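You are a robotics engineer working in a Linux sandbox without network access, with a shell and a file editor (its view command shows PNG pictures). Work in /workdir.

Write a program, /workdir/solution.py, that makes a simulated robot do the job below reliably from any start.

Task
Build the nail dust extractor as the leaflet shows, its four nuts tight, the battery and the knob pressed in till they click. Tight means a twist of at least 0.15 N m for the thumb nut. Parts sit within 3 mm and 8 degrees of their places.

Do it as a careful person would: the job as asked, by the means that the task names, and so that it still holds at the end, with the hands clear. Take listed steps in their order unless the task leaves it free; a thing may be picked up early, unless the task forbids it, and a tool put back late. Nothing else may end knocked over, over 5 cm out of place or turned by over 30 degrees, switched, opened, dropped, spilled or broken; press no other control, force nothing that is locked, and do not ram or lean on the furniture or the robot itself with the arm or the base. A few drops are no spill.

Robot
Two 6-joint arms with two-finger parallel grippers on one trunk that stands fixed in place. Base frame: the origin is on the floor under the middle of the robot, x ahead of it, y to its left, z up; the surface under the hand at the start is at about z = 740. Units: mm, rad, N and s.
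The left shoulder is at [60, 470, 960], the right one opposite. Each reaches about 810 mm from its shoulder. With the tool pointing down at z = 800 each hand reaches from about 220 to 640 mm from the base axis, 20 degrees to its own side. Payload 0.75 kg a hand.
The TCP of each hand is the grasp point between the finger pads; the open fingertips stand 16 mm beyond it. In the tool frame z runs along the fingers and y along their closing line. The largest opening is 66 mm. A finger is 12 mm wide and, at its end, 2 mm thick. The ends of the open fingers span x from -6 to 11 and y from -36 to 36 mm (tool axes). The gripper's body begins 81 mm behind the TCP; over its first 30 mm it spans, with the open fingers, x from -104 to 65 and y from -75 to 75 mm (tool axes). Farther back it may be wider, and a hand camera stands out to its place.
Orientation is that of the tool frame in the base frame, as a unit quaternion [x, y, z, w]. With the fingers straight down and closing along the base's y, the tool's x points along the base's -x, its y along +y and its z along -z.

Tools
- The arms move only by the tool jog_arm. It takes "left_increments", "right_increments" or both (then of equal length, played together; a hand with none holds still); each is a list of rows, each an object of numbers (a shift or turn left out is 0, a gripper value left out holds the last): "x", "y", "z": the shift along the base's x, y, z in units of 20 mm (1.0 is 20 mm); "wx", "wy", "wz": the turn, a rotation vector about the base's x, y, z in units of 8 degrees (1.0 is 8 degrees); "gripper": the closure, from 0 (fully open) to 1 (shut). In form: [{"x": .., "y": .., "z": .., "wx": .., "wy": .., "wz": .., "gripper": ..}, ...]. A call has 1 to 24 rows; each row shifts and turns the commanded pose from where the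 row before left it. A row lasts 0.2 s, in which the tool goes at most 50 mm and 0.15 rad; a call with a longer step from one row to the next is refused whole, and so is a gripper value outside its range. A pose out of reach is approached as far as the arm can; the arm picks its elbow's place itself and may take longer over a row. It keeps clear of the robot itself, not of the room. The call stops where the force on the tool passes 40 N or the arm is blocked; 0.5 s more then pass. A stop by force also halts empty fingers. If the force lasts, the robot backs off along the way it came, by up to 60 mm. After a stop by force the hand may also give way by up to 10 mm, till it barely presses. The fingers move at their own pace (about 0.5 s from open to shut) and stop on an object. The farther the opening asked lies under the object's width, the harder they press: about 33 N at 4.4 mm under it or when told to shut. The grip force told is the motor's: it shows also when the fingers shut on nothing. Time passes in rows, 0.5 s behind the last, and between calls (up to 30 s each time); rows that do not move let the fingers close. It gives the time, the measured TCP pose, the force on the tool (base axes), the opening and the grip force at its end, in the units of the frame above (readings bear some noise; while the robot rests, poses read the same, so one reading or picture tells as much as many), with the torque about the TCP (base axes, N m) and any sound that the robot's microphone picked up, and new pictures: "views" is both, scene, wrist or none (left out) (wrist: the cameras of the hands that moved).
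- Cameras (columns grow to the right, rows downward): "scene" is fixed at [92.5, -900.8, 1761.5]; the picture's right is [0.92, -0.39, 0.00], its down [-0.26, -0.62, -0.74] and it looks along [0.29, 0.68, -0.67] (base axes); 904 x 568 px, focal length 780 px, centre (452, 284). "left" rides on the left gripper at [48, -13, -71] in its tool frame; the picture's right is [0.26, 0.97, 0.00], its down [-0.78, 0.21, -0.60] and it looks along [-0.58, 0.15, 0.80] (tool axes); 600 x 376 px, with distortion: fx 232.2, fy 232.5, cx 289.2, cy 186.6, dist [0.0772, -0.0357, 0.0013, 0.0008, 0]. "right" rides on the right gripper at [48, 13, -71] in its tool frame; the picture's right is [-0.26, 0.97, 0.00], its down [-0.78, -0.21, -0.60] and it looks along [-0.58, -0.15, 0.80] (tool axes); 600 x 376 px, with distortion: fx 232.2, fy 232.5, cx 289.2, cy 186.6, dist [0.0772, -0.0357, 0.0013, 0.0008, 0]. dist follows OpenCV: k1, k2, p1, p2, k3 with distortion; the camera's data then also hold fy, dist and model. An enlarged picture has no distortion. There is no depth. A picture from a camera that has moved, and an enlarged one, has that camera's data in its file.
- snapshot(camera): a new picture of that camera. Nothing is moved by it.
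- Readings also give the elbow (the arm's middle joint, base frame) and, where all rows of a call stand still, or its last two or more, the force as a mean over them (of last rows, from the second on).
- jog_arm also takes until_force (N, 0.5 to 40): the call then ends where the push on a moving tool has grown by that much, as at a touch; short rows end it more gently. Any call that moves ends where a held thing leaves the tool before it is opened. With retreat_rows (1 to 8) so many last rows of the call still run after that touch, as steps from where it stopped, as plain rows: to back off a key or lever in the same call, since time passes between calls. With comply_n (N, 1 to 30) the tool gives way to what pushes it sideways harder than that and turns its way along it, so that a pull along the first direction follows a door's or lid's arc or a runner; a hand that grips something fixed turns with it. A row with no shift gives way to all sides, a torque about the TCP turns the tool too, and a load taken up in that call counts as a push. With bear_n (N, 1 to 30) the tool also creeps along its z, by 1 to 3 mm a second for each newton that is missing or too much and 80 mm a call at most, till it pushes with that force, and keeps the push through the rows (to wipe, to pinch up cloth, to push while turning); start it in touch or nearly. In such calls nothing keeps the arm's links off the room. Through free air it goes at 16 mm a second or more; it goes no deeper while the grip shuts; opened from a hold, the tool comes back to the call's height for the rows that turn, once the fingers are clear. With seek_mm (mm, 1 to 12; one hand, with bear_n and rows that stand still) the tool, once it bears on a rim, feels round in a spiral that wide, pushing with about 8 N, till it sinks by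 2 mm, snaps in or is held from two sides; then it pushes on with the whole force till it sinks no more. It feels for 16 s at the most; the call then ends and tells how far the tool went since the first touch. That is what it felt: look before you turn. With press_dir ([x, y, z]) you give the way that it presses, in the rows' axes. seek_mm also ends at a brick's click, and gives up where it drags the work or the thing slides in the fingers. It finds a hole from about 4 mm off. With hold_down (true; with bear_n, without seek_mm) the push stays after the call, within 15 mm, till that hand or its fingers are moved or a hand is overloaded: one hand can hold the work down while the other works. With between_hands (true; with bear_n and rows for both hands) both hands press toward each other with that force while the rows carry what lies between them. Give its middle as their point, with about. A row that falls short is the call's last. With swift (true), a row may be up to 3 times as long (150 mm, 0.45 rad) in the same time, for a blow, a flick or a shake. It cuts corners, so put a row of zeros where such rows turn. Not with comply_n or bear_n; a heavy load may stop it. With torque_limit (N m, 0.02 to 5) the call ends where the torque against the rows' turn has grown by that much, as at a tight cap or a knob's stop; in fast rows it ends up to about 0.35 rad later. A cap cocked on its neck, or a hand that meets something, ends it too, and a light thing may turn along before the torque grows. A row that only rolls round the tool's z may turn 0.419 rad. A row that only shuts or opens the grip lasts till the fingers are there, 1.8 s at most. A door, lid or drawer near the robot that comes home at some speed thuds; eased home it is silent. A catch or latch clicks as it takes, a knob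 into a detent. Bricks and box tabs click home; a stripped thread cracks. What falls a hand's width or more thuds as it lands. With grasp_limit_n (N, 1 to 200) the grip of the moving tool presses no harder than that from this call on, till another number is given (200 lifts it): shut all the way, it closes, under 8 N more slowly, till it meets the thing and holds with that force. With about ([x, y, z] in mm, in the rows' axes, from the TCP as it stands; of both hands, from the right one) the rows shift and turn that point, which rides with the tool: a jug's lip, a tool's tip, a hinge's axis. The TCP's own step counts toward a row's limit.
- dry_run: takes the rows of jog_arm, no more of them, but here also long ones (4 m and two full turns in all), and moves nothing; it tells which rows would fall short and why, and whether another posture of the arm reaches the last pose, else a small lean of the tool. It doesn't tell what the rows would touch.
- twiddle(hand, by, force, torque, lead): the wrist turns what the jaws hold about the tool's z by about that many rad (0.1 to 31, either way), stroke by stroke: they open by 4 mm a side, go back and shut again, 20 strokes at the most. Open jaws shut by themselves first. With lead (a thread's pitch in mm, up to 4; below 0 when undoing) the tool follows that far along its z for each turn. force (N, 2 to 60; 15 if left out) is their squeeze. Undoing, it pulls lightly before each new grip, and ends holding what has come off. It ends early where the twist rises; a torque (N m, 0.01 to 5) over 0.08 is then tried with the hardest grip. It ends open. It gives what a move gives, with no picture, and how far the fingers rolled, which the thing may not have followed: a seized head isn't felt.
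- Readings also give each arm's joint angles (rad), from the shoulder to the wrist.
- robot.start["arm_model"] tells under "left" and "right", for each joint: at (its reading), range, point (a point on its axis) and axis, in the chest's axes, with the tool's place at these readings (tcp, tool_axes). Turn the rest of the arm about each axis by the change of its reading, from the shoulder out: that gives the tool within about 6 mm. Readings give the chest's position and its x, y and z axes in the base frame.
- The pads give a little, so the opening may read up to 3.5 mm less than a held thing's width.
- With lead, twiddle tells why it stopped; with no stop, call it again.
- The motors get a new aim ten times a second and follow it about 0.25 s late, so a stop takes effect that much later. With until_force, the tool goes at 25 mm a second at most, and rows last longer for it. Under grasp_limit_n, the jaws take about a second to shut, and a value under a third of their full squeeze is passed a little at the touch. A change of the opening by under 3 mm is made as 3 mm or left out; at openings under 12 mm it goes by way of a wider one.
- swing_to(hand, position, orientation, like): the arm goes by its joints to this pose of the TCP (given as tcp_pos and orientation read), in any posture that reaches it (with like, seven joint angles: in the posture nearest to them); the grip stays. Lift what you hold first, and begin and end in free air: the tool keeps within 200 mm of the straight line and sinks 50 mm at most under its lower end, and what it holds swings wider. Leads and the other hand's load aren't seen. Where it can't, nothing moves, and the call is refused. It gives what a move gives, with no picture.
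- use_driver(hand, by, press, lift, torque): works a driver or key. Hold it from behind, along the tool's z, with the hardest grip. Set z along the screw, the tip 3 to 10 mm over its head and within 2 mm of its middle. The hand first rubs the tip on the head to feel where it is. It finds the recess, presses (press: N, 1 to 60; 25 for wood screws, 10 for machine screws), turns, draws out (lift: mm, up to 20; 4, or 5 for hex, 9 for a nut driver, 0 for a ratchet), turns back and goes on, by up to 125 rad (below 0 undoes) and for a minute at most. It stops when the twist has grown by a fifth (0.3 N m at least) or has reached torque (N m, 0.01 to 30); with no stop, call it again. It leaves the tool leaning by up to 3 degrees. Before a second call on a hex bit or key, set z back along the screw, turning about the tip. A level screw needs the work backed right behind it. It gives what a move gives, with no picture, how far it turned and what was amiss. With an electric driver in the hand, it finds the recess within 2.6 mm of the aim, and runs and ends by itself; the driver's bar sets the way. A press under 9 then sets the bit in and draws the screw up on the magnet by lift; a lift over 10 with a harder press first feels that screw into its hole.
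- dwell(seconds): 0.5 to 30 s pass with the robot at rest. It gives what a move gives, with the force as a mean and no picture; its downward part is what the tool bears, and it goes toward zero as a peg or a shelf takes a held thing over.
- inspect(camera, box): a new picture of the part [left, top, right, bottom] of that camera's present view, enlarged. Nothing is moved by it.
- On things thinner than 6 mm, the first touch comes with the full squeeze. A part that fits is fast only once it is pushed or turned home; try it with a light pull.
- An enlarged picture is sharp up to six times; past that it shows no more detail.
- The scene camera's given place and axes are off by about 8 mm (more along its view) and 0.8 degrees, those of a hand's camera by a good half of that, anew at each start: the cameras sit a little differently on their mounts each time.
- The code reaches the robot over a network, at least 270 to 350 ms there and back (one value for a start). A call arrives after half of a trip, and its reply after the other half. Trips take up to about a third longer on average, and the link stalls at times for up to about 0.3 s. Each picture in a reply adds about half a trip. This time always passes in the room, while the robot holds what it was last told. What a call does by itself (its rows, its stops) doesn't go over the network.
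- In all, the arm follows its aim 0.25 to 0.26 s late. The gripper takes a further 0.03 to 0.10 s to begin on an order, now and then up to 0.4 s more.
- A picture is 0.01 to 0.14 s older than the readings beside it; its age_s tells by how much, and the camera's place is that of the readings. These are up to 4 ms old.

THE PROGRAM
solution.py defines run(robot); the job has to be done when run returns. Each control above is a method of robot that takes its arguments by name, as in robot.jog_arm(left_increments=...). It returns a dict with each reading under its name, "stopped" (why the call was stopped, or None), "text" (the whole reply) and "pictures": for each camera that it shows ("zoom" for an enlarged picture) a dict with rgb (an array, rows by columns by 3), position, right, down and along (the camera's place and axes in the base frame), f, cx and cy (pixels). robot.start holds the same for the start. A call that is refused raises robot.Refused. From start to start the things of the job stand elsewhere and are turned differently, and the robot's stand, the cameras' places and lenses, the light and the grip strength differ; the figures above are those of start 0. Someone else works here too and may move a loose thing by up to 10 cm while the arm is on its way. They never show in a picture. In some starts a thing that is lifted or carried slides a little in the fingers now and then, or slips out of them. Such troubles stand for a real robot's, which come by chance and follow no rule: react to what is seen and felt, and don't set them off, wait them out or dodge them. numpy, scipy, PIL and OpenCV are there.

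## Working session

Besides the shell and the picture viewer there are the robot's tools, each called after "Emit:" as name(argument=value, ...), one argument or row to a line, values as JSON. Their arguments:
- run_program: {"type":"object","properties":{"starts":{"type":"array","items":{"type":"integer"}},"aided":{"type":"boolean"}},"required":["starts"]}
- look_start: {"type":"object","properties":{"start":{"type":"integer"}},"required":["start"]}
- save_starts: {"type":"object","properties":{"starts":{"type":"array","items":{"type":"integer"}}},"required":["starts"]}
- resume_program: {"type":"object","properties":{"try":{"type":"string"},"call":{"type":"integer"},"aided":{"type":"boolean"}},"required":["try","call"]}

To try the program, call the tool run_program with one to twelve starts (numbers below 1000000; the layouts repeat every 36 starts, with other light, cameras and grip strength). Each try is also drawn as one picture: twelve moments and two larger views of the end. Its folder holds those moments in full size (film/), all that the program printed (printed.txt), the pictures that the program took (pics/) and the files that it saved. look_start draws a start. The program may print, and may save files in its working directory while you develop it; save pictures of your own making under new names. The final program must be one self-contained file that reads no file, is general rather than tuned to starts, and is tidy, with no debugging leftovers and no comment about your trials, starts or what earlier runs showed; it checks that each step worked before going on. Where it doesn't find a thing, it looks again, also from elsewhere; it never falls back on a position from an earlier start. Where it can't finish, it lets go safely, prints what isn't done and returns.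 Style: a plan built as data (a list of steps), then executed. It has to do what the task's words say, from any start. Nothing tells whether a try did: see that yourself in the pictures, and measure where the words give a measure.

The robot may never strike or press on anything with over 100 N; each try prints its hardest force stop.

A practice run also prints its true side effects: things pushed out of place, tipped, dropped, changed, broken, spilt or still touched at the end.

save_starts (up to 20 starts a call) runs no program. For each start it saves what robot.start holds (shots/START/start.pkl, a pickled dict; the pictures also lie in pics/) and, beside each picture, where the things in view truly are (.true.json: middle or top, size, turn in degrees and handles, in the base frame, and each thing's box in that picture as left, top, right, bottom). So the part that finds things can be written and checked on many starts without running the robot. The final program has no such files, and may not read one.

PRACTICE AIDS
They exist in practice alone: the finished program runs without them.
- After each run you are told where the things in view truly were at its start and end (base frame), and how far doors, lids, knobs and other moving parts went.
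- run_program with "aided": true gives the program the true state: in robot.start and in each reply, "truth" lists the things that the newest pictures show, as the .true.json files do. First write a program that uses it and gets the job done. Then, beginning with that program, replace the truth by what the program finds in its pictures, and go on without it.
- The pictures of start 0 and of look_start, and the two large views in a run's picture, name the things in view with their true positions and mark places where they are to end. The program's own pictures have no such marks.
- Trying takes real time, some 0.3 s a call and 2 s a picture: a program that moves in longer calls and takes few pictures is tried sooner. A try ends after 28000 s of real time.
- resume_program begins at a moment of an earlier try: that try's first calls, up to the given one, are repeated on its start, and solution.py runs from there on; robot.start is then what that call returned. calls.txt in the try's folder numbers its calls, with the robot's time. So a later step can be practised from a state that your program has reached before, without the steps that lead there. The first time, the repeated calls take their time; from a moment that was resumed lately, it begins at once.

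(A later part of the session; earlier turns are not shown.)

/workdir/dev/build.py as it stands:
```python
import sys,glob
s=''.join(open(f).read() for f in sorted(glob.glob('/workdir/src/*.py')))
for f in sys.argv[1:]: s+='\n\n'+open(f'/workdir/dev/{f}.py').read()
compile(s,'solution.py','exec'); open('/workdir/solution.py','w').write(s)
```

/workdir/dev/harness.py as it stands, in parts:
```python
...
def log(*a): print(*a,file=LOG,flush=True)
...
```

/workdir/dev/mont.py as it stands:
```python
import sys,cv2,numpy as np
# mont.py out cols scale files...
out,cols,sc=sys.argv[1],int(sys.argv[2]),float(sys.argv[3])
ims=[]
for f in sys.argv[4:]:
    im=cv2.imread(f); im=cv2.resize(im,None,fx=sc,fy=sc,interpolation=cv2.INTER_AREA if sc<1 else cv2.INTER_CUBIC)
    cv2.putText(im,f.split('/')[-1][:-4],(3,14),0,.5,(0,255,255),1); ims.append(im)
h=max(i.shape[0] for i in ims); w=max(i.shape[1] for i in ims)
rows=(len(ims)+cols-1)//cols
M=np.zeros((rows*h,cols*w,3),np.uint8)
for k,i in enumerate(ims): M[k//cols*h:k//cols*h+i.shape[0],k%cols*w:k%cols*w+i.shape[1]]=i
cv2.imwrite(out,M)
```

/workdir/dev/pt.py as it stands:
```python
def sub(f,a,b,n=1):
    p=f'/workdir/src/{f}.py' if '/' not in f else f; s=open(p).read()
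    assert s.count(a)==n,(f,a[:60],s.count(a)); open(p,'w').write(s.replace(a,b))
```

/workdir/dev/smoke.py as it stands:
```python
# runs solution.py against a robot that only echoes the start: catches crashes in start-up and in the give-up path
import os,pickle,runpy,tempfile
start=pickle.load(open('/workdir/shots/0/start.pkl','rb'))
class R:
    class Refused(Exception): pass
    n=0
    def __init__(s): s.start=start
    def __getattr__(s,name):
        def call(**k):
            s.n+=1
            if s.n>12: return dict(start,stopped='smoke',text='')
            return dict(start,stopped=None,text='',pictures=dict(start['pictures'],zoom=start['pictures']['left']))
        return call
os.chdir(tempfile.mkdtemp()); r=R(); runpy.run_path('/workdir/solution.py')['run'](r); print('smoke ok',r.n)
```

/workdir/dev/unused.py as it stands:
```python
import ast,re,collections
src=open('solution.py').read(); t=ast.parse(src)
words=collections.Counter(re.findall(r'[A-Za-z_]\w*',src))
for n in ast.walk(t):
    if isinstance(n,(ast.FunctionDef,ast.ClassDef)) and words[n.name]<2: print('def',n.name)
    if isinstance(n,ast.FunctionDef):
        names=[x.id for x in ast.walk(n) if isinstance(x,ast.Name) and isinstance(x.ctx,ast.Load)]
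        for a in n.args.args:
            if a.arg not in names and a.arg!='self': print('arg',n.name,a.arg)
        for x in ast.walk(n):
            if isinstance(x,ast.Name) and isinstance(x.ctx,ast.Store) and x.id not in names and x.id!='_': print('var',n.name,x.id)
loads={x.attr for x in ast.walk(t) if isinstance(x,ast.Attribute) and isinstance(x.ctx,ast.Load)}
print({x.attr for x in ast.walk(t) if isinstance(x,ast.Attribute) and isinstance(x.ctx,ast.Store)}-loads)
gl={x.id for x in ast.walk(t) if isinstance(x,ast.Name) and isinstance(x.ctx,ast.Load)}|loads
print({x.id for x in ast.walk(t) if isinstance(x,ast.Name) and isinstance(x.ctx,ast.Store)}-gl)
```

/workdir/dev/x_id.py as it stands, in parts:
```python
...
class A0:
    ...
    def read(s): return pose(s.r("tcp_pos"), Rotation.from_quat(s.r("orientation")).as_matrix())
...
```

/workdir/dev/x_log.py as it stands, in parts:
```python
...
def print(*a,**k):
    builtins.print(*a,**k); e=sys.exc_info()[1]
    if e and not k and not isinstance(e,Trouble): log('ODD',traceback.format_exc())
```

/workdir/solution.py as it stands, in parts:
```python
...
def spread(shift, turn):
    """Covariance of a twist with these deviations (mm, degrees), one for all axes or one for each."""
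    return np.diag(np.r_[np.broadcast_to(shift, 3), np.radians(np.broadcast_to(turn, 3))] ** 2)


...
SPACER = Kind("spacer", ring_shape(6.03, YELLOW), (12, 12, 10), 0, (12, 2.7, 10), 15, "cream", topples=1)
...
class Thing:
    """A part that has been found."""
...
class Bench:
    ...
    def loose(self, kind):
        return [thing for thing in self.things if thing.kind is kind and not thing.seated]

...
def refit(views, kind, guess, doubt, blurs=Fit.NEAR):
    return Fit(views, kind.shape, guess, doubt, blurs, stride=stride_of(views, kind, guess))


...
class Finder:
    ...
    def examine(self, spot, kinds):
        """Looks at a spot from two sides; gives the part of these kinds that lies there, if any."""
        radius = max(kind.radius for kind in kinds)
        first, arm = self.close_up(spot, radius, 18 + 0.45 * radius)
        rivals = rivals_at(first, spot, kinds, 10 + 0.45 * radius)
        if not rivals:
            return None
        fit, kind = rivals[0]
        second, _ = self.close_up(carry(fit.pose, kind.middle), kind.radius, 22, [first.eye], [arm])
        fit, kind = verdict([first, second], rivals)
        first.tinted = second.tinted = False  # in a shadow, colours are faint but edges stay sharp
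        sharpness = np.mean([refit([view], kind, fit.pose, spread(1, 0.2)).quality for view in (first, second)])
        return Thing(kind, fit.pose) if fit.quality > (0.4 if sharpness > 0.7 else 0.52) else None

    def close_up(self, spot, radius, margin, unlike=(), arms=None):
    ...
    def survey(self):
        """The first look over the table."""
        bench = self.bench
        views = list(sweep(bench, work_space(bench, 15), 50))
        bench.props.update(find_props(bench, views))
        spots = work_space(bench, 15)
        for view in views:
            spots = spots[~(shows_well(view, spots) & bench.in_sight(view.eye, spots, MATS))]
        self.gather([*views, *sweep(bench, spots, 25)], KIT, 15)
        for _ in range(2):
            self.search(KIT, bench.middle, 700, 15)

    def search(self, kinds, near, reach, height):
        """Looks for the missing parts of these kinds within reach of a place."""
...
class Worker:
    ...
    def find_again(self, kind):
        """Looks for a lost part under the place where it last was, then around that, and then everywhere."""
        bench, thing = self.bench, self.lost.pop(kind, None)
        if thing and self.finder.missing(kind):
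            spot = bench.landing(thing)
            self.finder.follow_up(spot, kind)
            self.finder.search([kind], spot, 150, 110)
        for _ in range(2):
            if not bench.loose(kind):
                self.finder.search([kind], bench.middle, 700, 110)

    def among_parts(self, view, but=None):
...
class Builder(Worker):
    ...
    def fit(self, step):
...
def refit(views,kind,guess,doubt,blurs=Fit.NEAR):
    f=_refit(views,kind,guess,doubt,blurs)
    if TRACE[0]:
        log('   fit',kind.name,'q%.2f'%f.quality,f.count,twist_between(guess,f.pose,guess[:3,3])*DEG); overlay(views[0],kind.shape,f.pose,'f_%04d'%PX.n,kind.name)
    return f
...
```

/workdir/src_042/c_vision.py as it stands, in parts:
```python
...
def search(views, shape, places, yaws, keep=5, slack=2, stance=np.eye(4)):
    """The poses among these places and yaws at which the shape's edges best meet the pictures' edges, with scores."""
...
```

```bash
cd /workdir && n=$(grep -n 'STEP 8 the spacer' runs/042_start239/log.txt | cut -d: -f1); sed -n "$n,+62p" runs/042_start239/log.txt | grep -v '  fit spacer q0.[0-3]' | cut -c1-170; ls runs/042_start239/f_07* | sed 's/.*\///' | tr '\n' ' '; ls runs/042_start239/pics/*png | sed 's/.*\///' | sort -n | awk -F_ '$1>750 && $1<880' | tr '\n' ' '
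```

```text
STEP 8 the spacer at -52, -52 call 707 real 805 cpu 204
 TAKE spacer [438.1 152.1 739.5] tilt 0 left lean 40->40 cost 4.6  True call 707
   fit spacer q0.64 85 [-0.6  0.4  0.   0.  -0.  -0. ]
   fit spacer q0.56 91 [-0.8  1.8 -1.6 -0.1  0.   0. ]
   fit spacer q0.59 78 [-0.4 -1.   1.7  0.   0.  -0. ]
   fit spacer q0.64 85 [-3.6  0.3 -0.   0.  -0.  -0. ]
   fit spacer q0.63 87 [-2.1 -2.   0.2  0.  -0.   0. ]
   fit spacer q0.63 88 [ 0.9 -2.   0.2  0.   0.  -0. ]
   fit spacer q0.64 86 [2.4 0.4 0.1 0.  0.  0. ]
   fit spacer q0.64 84 [ 0.9  2.8 -0.1  0.  -0.   0. ]
   fit spacer q0.64 84 [-2.   2.8 -0.2  0.  -0.  -0. ]
   down 717 [-0.2  0.7  0.7  0.2 -0.   0.3] push 1.8
  fit-shut 718 10.8 16.9
   gap 10.8 16.6
   fit spacer q0.59 45 [ 0.6 -0.3  0.6 -0.1  0.3  0. ]
   fit spacer q0.60 46 [ 0.5 -0.1  0.7 -0.1  0.7  0. ]
   fit spacer q0.57 38 [ 0.9 -1.6 -0.5  1.6  0.1 -0. ]
   fit spacer q0.48 48 [0.4 0.2 0.7 0.7 0.9 0.2]
   fit spacer q0.53 35 [ 0.9 -2.1  2.6 -1.6  0.3  0. ]
   fit spacer q0.52 34 [ 1.1 -2.7  2.   1.2 -0.2  0. ]
   fit spacer q0.49 36 [ 0.8 -3.2  1.5  1.1  0.6  0.1]
   fit spacer q0.41 24 [ 1.2 -5.2  3.7  0.8 -0.1  0. ]
   fit spacer q0.44 27 [ 1.  -5.1  3.7 -0.2  0.4  0.1]
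   load q0.59 tilt 0.9
   fit spacer q0.62 46 [-0.1 -0.  -0.2 -0.3 -0.6  0. ]
   fit spacer q0.67 46 [ 0.4 -0.1 -0.3 -0.7 -1.7  0. ]
   fit spacer q0.73 45 [ 0.9 -0.  -1.   0.5  2.4 -0. ]
   fit spacer q0.76 48 [-0.7  0.1  0.4 -0.8 -2.2  0. ]
   fit spacer q0.58 45 [ 1.8 -0.3  2.  -1.  -1.  -0. ]
   fit spacer q0.70 45 [ 2.1 -0.2  1.5  0.2  1.4 -0. ]
   fit spacer q0.62 43 [ 2.7 -0.3  1.   0.1  0.2 -0. ]
   fit spacer q0.62 43 [ 5.8 -0.1  2.2  0.6  2.4  0. ]
   fit spacer q0.71 44 [ 3.4 -0.4  4.  -0.5 -0.7 -0. ]
   fit spacer q0.61 46 [5.1 0.9 2.2 0.3 3.7 0.2]
   load q0.76 tilt 6.3
   housing q0.73 345 [ 0.   0.2 -0.2  0.   0.   0. ]
   down 735 [-0.1  0.2  0.   0.2  0.7  0. ] push -1.1
   wiggle 2 z 845.8 err [ -2.6   1.7 -12.8   0.3   1.6   0.6] push 7.2
   wiggle 3.5 z 844.7 err [ -4.4   2.6 -11.7   0.3   2.1   0.6] push 6.1
   wiggle 5 z 843.3 err [ -4.8   2.4 -12.8   0.6   2.1   0.5] push 6.5
   fit spacer q0.46 25 [-0.1  0.1  0.1  0.3 -0.3  0. ]
   fit spacer q0.49 23 [ 0.   0.4  0.   0.8 -0.9  0. ]
   fit spacer q0.55 21 [ 0.4  0.4 -0.5  0.8  0.5  0.1]
   fit spacer q0.43 21 [ 0.3  1.2 -0.6  0.1  1.4 -0. ]
   fit spacer q0.42 15 [ 1.8  1.1  1.9  1.   0.3 -0.1]
   load q0.46 tilt 2.0
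   insert False over -1.8 err [ -5.3   0.1 -11.5   0.3   1.9   0. ] push 5.8 call 749
   fit spacer q0.48 42 [ 4.6  0.1  2.5 -0.1  2.7  0.2]
   fit spacer q0.40 62 [ 4.3  2.4 -1.4 -2.  -0.2  0. ]
f_0703.jpg f_0707.jpg f_0711.jpg f_0720.jpg f_0724.jpg f_0749.jpg f_0752.jpg f_0774.jpg f_0776.jpg f_0778.jpg f_0790.jpg f_0792.jpg 762_zoom.png 767_zoom.png 771_zoom.png 780_zoom.png 784_zoom.png 785_left.png 810_zoom.png 813_zoom.png 833_left.png 835_zoom.png 837_zoom.png 839_zoom.png 841_left.png 843_left.png 845_left.png 848_left.png 850_left.png 852_zoom.png 854_zoom.png 856_left.png 858_left.png 860_left.png 862_left.png 864_left.png 867_right.png 869_right.png 871_right.png 873_right.png 875_right.png 877_right.png 879_right.png 
```

```bash
cd /workdir/runs/042_start239 && python /workdir/dev/mont.py /workdir/out/m.jpg 4 0.55 f_0711.jpg pics/780_zoom.png f_0720.jpg f_0724.jpg pics/810_zoom.png f_0749.jpg pics/813_zoom.png f_0752.jpg pics/835_zoom.png pics/837_zoom.png pics/839_zoom.png pics/852_zoom.png pics/854_zoom.png f_0778.jpg f_0792.jpg pics/843_left.png; n=$(grep -n 'insert False over -1.8' log.txt | head -1 | cut -d: -f1); sed -n "$n,+22p" log.txt | cut -c1-150
```

```text
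   insert False over -1.8 err [ -5.3   0.1 -11.5   0.3   1.9   0. ] push 5.8 call 749
   fit spacer q0.27 47 [ 0.2  0.1 -0.   0.   0.2 -0. ]
   fit spacer q0.32 55 [ 1.2  1.4  1.  -0.   0.3  0. ]
   fit spacer q0.33 59 [ 0.4  1.7  1.2 -0.4 -0.5 -0.1]
   fit spacer q0.48 42 [ 4.6  0.1  2.5 -0.1  2.7  0.2]
   fit spacer q0.26 58 [ 0.9  0.1  0.2 -1.   1.6 -0. ]
   fit spacer q0.33 53 [ 0.7  0.4  1.1 -0.  -1.   0. ]
   fit spacer q0.28 62 [-0.8  0.6 -0.7 -0.4  0.2  0.1]
   fit spacer q0.40 62 [ 4.3  2.4 -1.4 -2.  -0.2  0. ]
   fit spacer q0.32 60 [ 1.2  3.2  0.4  0.4 -0.   0.1]
   fit spacer q0.38 61 [ 2.3  3.   1.2 -0.2 -0.5  0.2]
 TROUBLE the spacer doesn't sit right in the hand call 752
 RECOVER call 752
   down 762 [-2.5 -1.3 -0.9  1.9 -0.9 -0.6] push 0.5
 TROUBLE the spacer  call 770
   MOVE_HOUSING q0.77 [-0.2 -1.2 -0.3  0.   0.   0.2]
   fit spacer q0.21 41 [-1.  -0.8 -0.8 -0.   0.4 -0. ]
   NOT SIGHTED q0.21 41 [-0.9 -0.8 -0.8 -0.   0.4 -0. ] call 774
   fit spacer q0.32 91 [ 0.2  1.2  2.6  0.7  1.8 -0. ]
   fit spacer q0.31 91 [0.1 3.1 1.8 0.7 1.6 0. ]
   fit spacer q0.33 91 [ 0.3 -0.7  3.3  0.7  1.9  0.1]
   fit spacer q0.15 91 [-0.5  3.1  1.8 -0.5  0.  -0. ]
   fit spacer q0.50 69 [ 0.4  1.3  2.6  8.  -0.2  0.9]
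```

View /workdir/out/m.jpg

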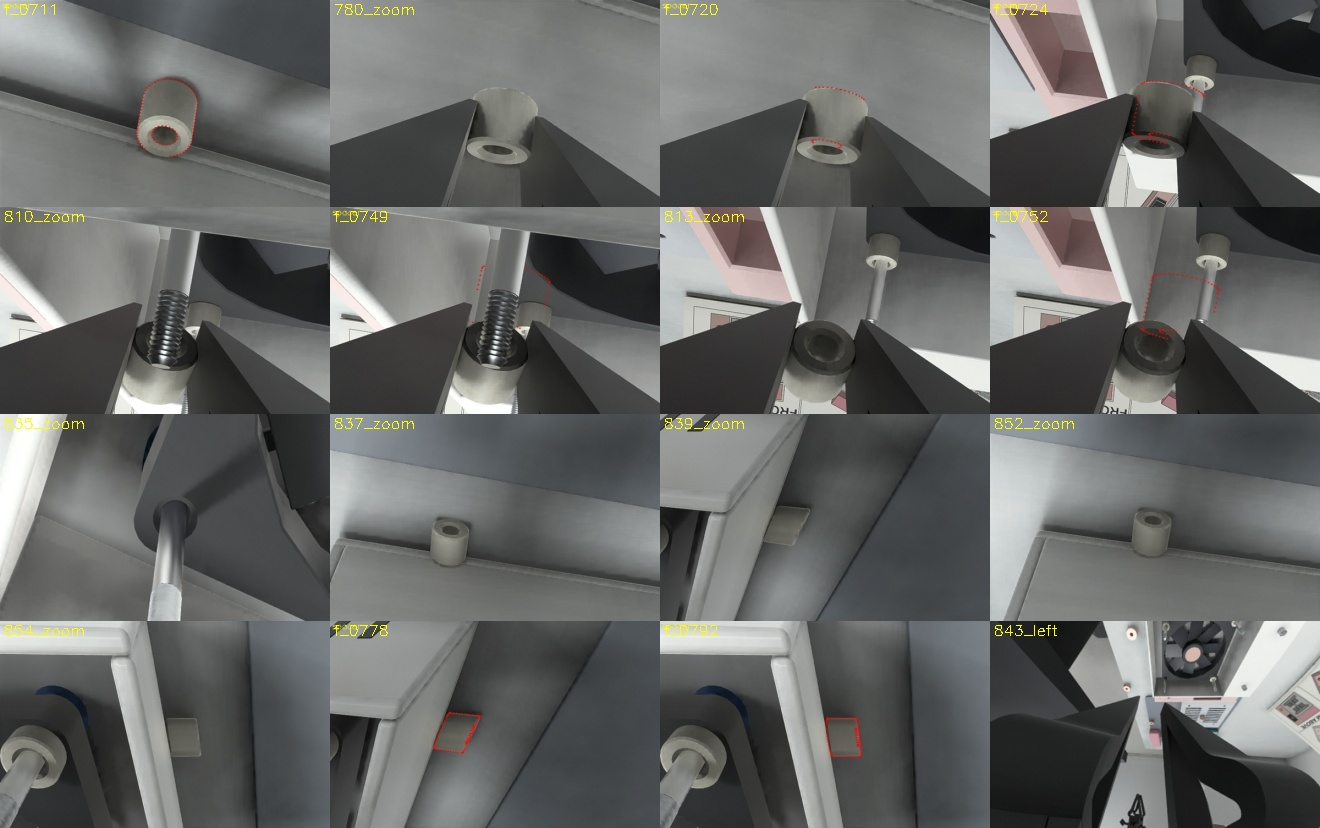

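```bash
cd /workdir/runs/042_start239 && for c in 778 792 916 1054 1205; do n=$(grep -n "EX $c " log.txt | head -1 | cut -d: -f1); sed -n "$((n-5)),${n}p" log.txt | cut -c1-100; done; grep -c 'EX' log.txt; grep "EX .*spacer" log.txt | awk '{print $2}' | tr '\n' ' ' | cut -c1-300; cat /workdir/dev/x_log.py | grep -n -A12 'examine' | head -30
```

```text
   fit spacer q0.27 91 [ 0.1 -0.  -0.6  0.  -0.   0. ]
   fit spacer q0.52 91 [ 0.  -0.4 -0.5 -0.   0.  -0. ]
   fit spacer q0.28 91 [ 0.1  0.1 -0.8  0.  -0.   0. ]
   fit spacer q0.74 91 [ 0.1 -0.3 -0.1 -0.   0.   0. ]
   fit spacer q0.58 91 [-0.5  0.1  0.3  0.1 -0.   0. ]
 EX 778 [439.3 155.6 747. ] ['spacer'] None
   fit spacer q0.37 91 [ 0.1 -0.  -0.3 -0.  -0.   0. ]
   fit spacer q0.55 91 [-0.  -0.2 -0.3 -0.   0.  -0. ]
   fit spacer q0.30 90 [-0.   0.   0.2  0.  -0.   0. ]
   fit spacer q0.69 91 [-0.1  0.1 -0.2  0.   0.  -0. ]
   fit spacer q0.59 91 [ 0.1  0.1  0.2 -0.   0.  -0. ]
 EX 792 [427.2 152.9 752. ] ['spacer'] None
   fit spacer q0.30 91 [ 0.2 -0.1 -0.3 -0.  -0.  -0. ]
   fit spacer q0.39 91 [-0.2 -0.1 -0.3 -0.  -0.  -0. ]
   fit spacer q0.29 90 [ 0.1  0.  -0.3  0.   0.   0. ]
   fit spacer q0.66 69 [ 0.   0.4 -0.   0.  -0.   0. ]
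   fit spacer q0.56 91 [ 0.1 -0.   0.4 -0.  -0.   0. ]
 EX 916 [427.1 150.2 752. ] ['spacer'] None
   fit spacer q0.27 91 [ 0.2 -0.2 -0.3 -0.  -0.   0. ]
   fit spacer q0.38 69 [ 0.   0.2  0.2  0.  -0.  -0. ]
   fit spacer q0.28 90 [ 0.2 -0.2 -0.3  0.  -0.   0. ]
   fit spacer q0.69 69 [ 0.1  0.5  0.   0.  -0.   0. ]
   fit spacer q0.54 91 [ 0.  -0.1  0.3 -0.  -0.   0.1]
 EX 1054 [427.5 151.8 752. ] ['spacer'] None
   fit spacer q0.23 91 [ 0.2 -1.  -0.3  0.  -0.  -0. ]
   fit spacer q0.38 69 [-0.1 -0.2 -0.4 -0.   0.   0. ]
   fit spacer q0.24 91 [ 0.1 -1.  -0.1  0.  -0.  -0. ]
   fit spacer q0.59 69 [ 0.1  0.   0.   0.  -0.  -0. ]
   fit spacer q0.34 91 [-0.1  0.5  0.5 -0.   0.  -0. ]
 EX 1205 [428.7 151.9 752. ] ['spacer'] None
211
243 247 251 255 260 264 378 778 792 916 921 924 1054 1060 1062 1064 1068 1070 1205 1209 1211 1213 1217 1219 1221 1344 1349 1353 1355 1357 1359 1361 1364 1366 1368 1505 1509 1511 1514 1516 1518 1520 1522 1524 1641 1648 1653 1655 1657 1659 1661 1663 1665 1798 1803 1805 1808 1921 1925 1927 1929 1931 19
26:wrap(Finder,'examine',None,lambda s,r,spot,kinds: log(' EX',PX.n,spot,[k.name for k in kinds],r and (r.kind.name,r.pose[:3,3],'tilt %.0f'%np.degrees(tilt_of(r.pose)))))
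27-wrap(Finder,'search',lambda s,kinds,near,reach,h: any(s.missing(k) for k in kinds) and log(' SEARCH',PX.n,[k.name for k in kinds if s.missing(k)],reach))
28-wrap(Arm,'bear',None,lambda s,r,f: log('   bear',f,'err',s.error*DEG,'z %.1f'%s.tool[2,3],'F',np.array(s.reading('ft_force'))))
29-_Tr=Trouble.__init__
30-def _trouble(s,*a):
31-    _Tr(s,*a); log(' TROUBLE',*a,'call',PX.n)
32-Trouble.__init__=_trouble
33-TW=[]
34-_tw=Arm.twist
35-def _twist(s):
36-    t=_tw.fget(s); TW.append((t,s.error)); return t
37-Arm.twist=property(_twist)
38-def _turned(s,r,arm,tools,lo,c):
```

```bash
cd /workdir && python - <<'EOF'
import glob,re
for f in sorted(glob.glob('runs/042_*/log.txt')):
    L=open(f).read().split('\n')
    prev=0
    for i,l in enumerate(L):
        if l.startswith(' EX'):
            fits=[x for x in L[prev:i] if x.startswith('   fit ')]
            prev=i
            if l.endswith('None') and len(fits)>8:
                q=[float(re.search(r'q(\d\.\d+)',x).group(1)) for x in fits[-6:]]
                tw=fits[-1]
                near='239' in f and abs(float(l.split('[')[1].split()[0])-430)<15 and abs(float(l.split('[')[1].split()[1])-152)<8
                if (q[-1]+q[-2])/2>0.45: print(f[5:17],l[:48],q,fits[-1].split()[1],'TRUE' if near else '')
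EOF
```

```text
042_start239  EX 778 [439.3 155.6 747. ] ['spacer'] None [0.51, 0.27, 0.52, 0.28, 0.74, 0.58] spacer TRUE
042_start239  EX 792 [427.2 152.9 752. ] ['spacer'] None [0.51, 0.37, 0.55, 0.3, 0.69, 0.59] spacer TRUE
042_start239  EX 916 [427.1 150.2 752. ] ['spacer'] None [0.42, 0.3, 0.39, 0.29, 0.66, 0.56] spacer TRUE
042_start239  EX 1054 [427.5 151.8 752. ] ['spacer'] None [0.42, 0.27, 0.38, 0.28, 0.69, 0.54] spacer TRUE
042_start239  EX 1205 [428.7 151.9 752. ] ['spacer'] None [0.4, 0.23, 0.38, 0.24, 0.59, 0.34] spacer TRUE
042_start239  EX 1344 [426.7 152.3 752. ] ['spacer'] None [0.4, 0.25, 0.38, 0.33, 0.62, 0.59] spacer TRUE
042_start239  EX 1505 [423.  151.1 752. ] ['spacer'] None [0.38, 0.35, 0.38, 0.27, 0.69, 0.72] spacer TRUE
042_start239  EX 1648 [428.4 152.  752. ] ['spacer'] None [0.44, 0.23, 0.41, 0.27, 0.6, 0.41] spacer TRUE
042_start239  EX 1798 [427.3 153.2 752. ] ['spacer'] None [0.41, 0.43, 0.38, 0.38, 0.61, 0.56] spacer TRUE
042_start239  EX 1921 [427.2 151.8 752. ] ['spacer'] None [0.27, 0.3, 0.39, 0.3, 0.61, 0.56] spacer TRUE
042_start239  EX 2066 [427.8 154.1 752. ] ['spacer'] None [0.4, 0.23, 0.38, 0.25, 0.61, 0.53] spacer TRUE
042_start239  EX 2207 [428.2 152.8 752. ] ['spacer'] None [0.22, 0.32, 0.37, 0.27, 0.7, 0.7] spacer TRUE
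042_start239  EX 2371 [426.5 152.  752. ] ['spacer'] None [0.39, 0.25, 0.38, 0.25, 0.76, 0.61] spacer TRUE
042_start239  EX 2524 [427.8 152.6 752. ] ['spacer'] None [0.39, 0.25, 0.37, 0.29, 0.6, 0.53] spacer TRUE
042_start239  EX 2693 [426.4 151.3 752. ] ['spacer'] None [0.25, 0.29, 0.41, 0.25, 0.63, 0.55] spacer TRUE
042_start239  EX 2853 [426.5 152.6 752. ] ['spacer'] None [0.36, 0.32, 0.36, 0.29, 0.69, 0.63] spacer TRUE
042_start239  EX 2997 [426.2 150.8 752. ] ['spacer'] None [0.28, 0.37, 0.28, 0.34, 0.55, 0.68] spacer TRUE
042_start239  EX 3149 [428.1 152.1 752. ] ['spacer'] None [0.41, 0.36, 0.37, 0.36, 0.68, 0.71] spacer TRUE
042_start239  EX 3304 [427.1 151.3 752. ] ['spacer'] None [0.43, 0.27, 0.42, 0.27, 0.55, 0.52] spacer TRUE
042_start239  EX 3313 [ 743.  -135.2  752. ] ['spacer'] None [0.4, 0.28, 0.14, 0.14, 0.6, 0.45] spacer 
042_start239  EX 3452 [428.  153.2 752. ] ['spacer'] None [0.39, 0.13, 0.35, 0.18, 0.71, 0.6] spacer TRUE
042_start239  EX 3592 [426.5 152.9 752. ] ['spacer'] None [0.42, 0.31, 0.38, 0.3, 0.6, 0.51] spacer TRUE
042_start239  EX 3761 [427.6 151.6 752. ] ['spacer'] None [0.37, 0.32, 0.38, 0.28, 0.64, 0.59] spacer TRUE
042_start239  EX 3913 [426.3 149.9 752. ] ['spacer'] None [0.4, 0.24, 0.36, 0.25, 0.56, 0.5] spacer TRUE
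042_start239  EX 4056 [426.6 151.7 752. ] ['spacer'] None [0.34, 0.15, 0.33, 0.2, 0.68, 0.6] spacer TRUE
042_start239  EX 4166 [552.9 213.5 725.9] ['battery'] None [0.2, 0.42, 0.31, 0.28, 0.46, 0.58] battery 
```

```bash
cd /workdir && python - <<'EOF'
exec(open('/workdir/dev/pt.py').read())
sub('h_finder','''        first.tinted = second.tinted = False  # in a shadow, colours are faint but edges stay sharp
        sharpness = np.mean([refit([view], kind, fit.pose, spread(1, 0.2)).quality for view in (first, second)])
        return Thing(kind, fit.pose) if fit.quality > (0.4 if sharpness > 0.7 else 0.52) else None
''','''        if kind is SPACER and fit.quality > 0.3:  # in a shadow, its pale colour fades but its edges stay
            first.tinted = second.tinted = False
            if np.mean([refit([view], kind, fit.pose, spread(1, 0.2)).quality for view in (first, second)]) > 0.58:
                return Thing(kind, fit.pose)
        return Thing(kind, fit.pose) if fit.quality > 0.52 else None
''')
sub('j_worker','''        for _ in range(2):
            if not bench.loose(kind):
                self.finder.search([kind], bench.middle, 700, 110)
''','''        if not bench.loose(kind):
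            self.finder.search([kind], bench.middle, 700, 110)
''')
EOF
rm -rf src_043 && cp -r src src_043 && python dev/build.py && cp solution.py out/solution_043.py && python dev/smoke.py | tail -2 | cut -c1-200; python dev/unused.py; awk 'length>130' solution.py | wc -l; grep -n '#' solution.py | grep -v -- '-----' | cut -c1-160
```

```text
Stopped, as the calibration failed 12 times. Not done: the damper at 52, 52; the damper at 52, -52; the damper at -52, 52; the damper at -52, -52; the fan at 0, 0; the spacer at 52, 52; the spacer at 
smoke ok 26
def __str__
arg tighten step
{'__dict__'}
{'_'}
0
253:    STIFFNESS = np.array([200, 270, 230, 60, 90, 20])  # N m per rad
255:    HOVER = np.array([0, -0.018, 0, 0, 0, 0])  # lifts the hand by about a centimetre
893:    for radius in (3.25, 3.3, 3.35):  # the bore is what tells its underside, so it counts threefold
1022:# What surrounds the housing, from its middle: a wall and a shelf, where the leaflet may be, and where to look for props.
1522:        if kind is SPACER and fit.quality > 0.3:  # in a shadow, its pale colour fades but its edges stay
2287:AIMS = [0 * UP, 0 * UP, *compass(4)[[2, 3, 0, 1]], 0 * UP, *1.8 * compass(8)[[5, 3, 7, 1]]]  # off the seat, try by try
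2289:FIRM_TWIST = 0.22  # N m: what the task asks for, and the wrist's own friction on top
2295:    delivered = None  # the last step whose part has been over its seat
2296:    aims = None  # where to try the present step's part next
```

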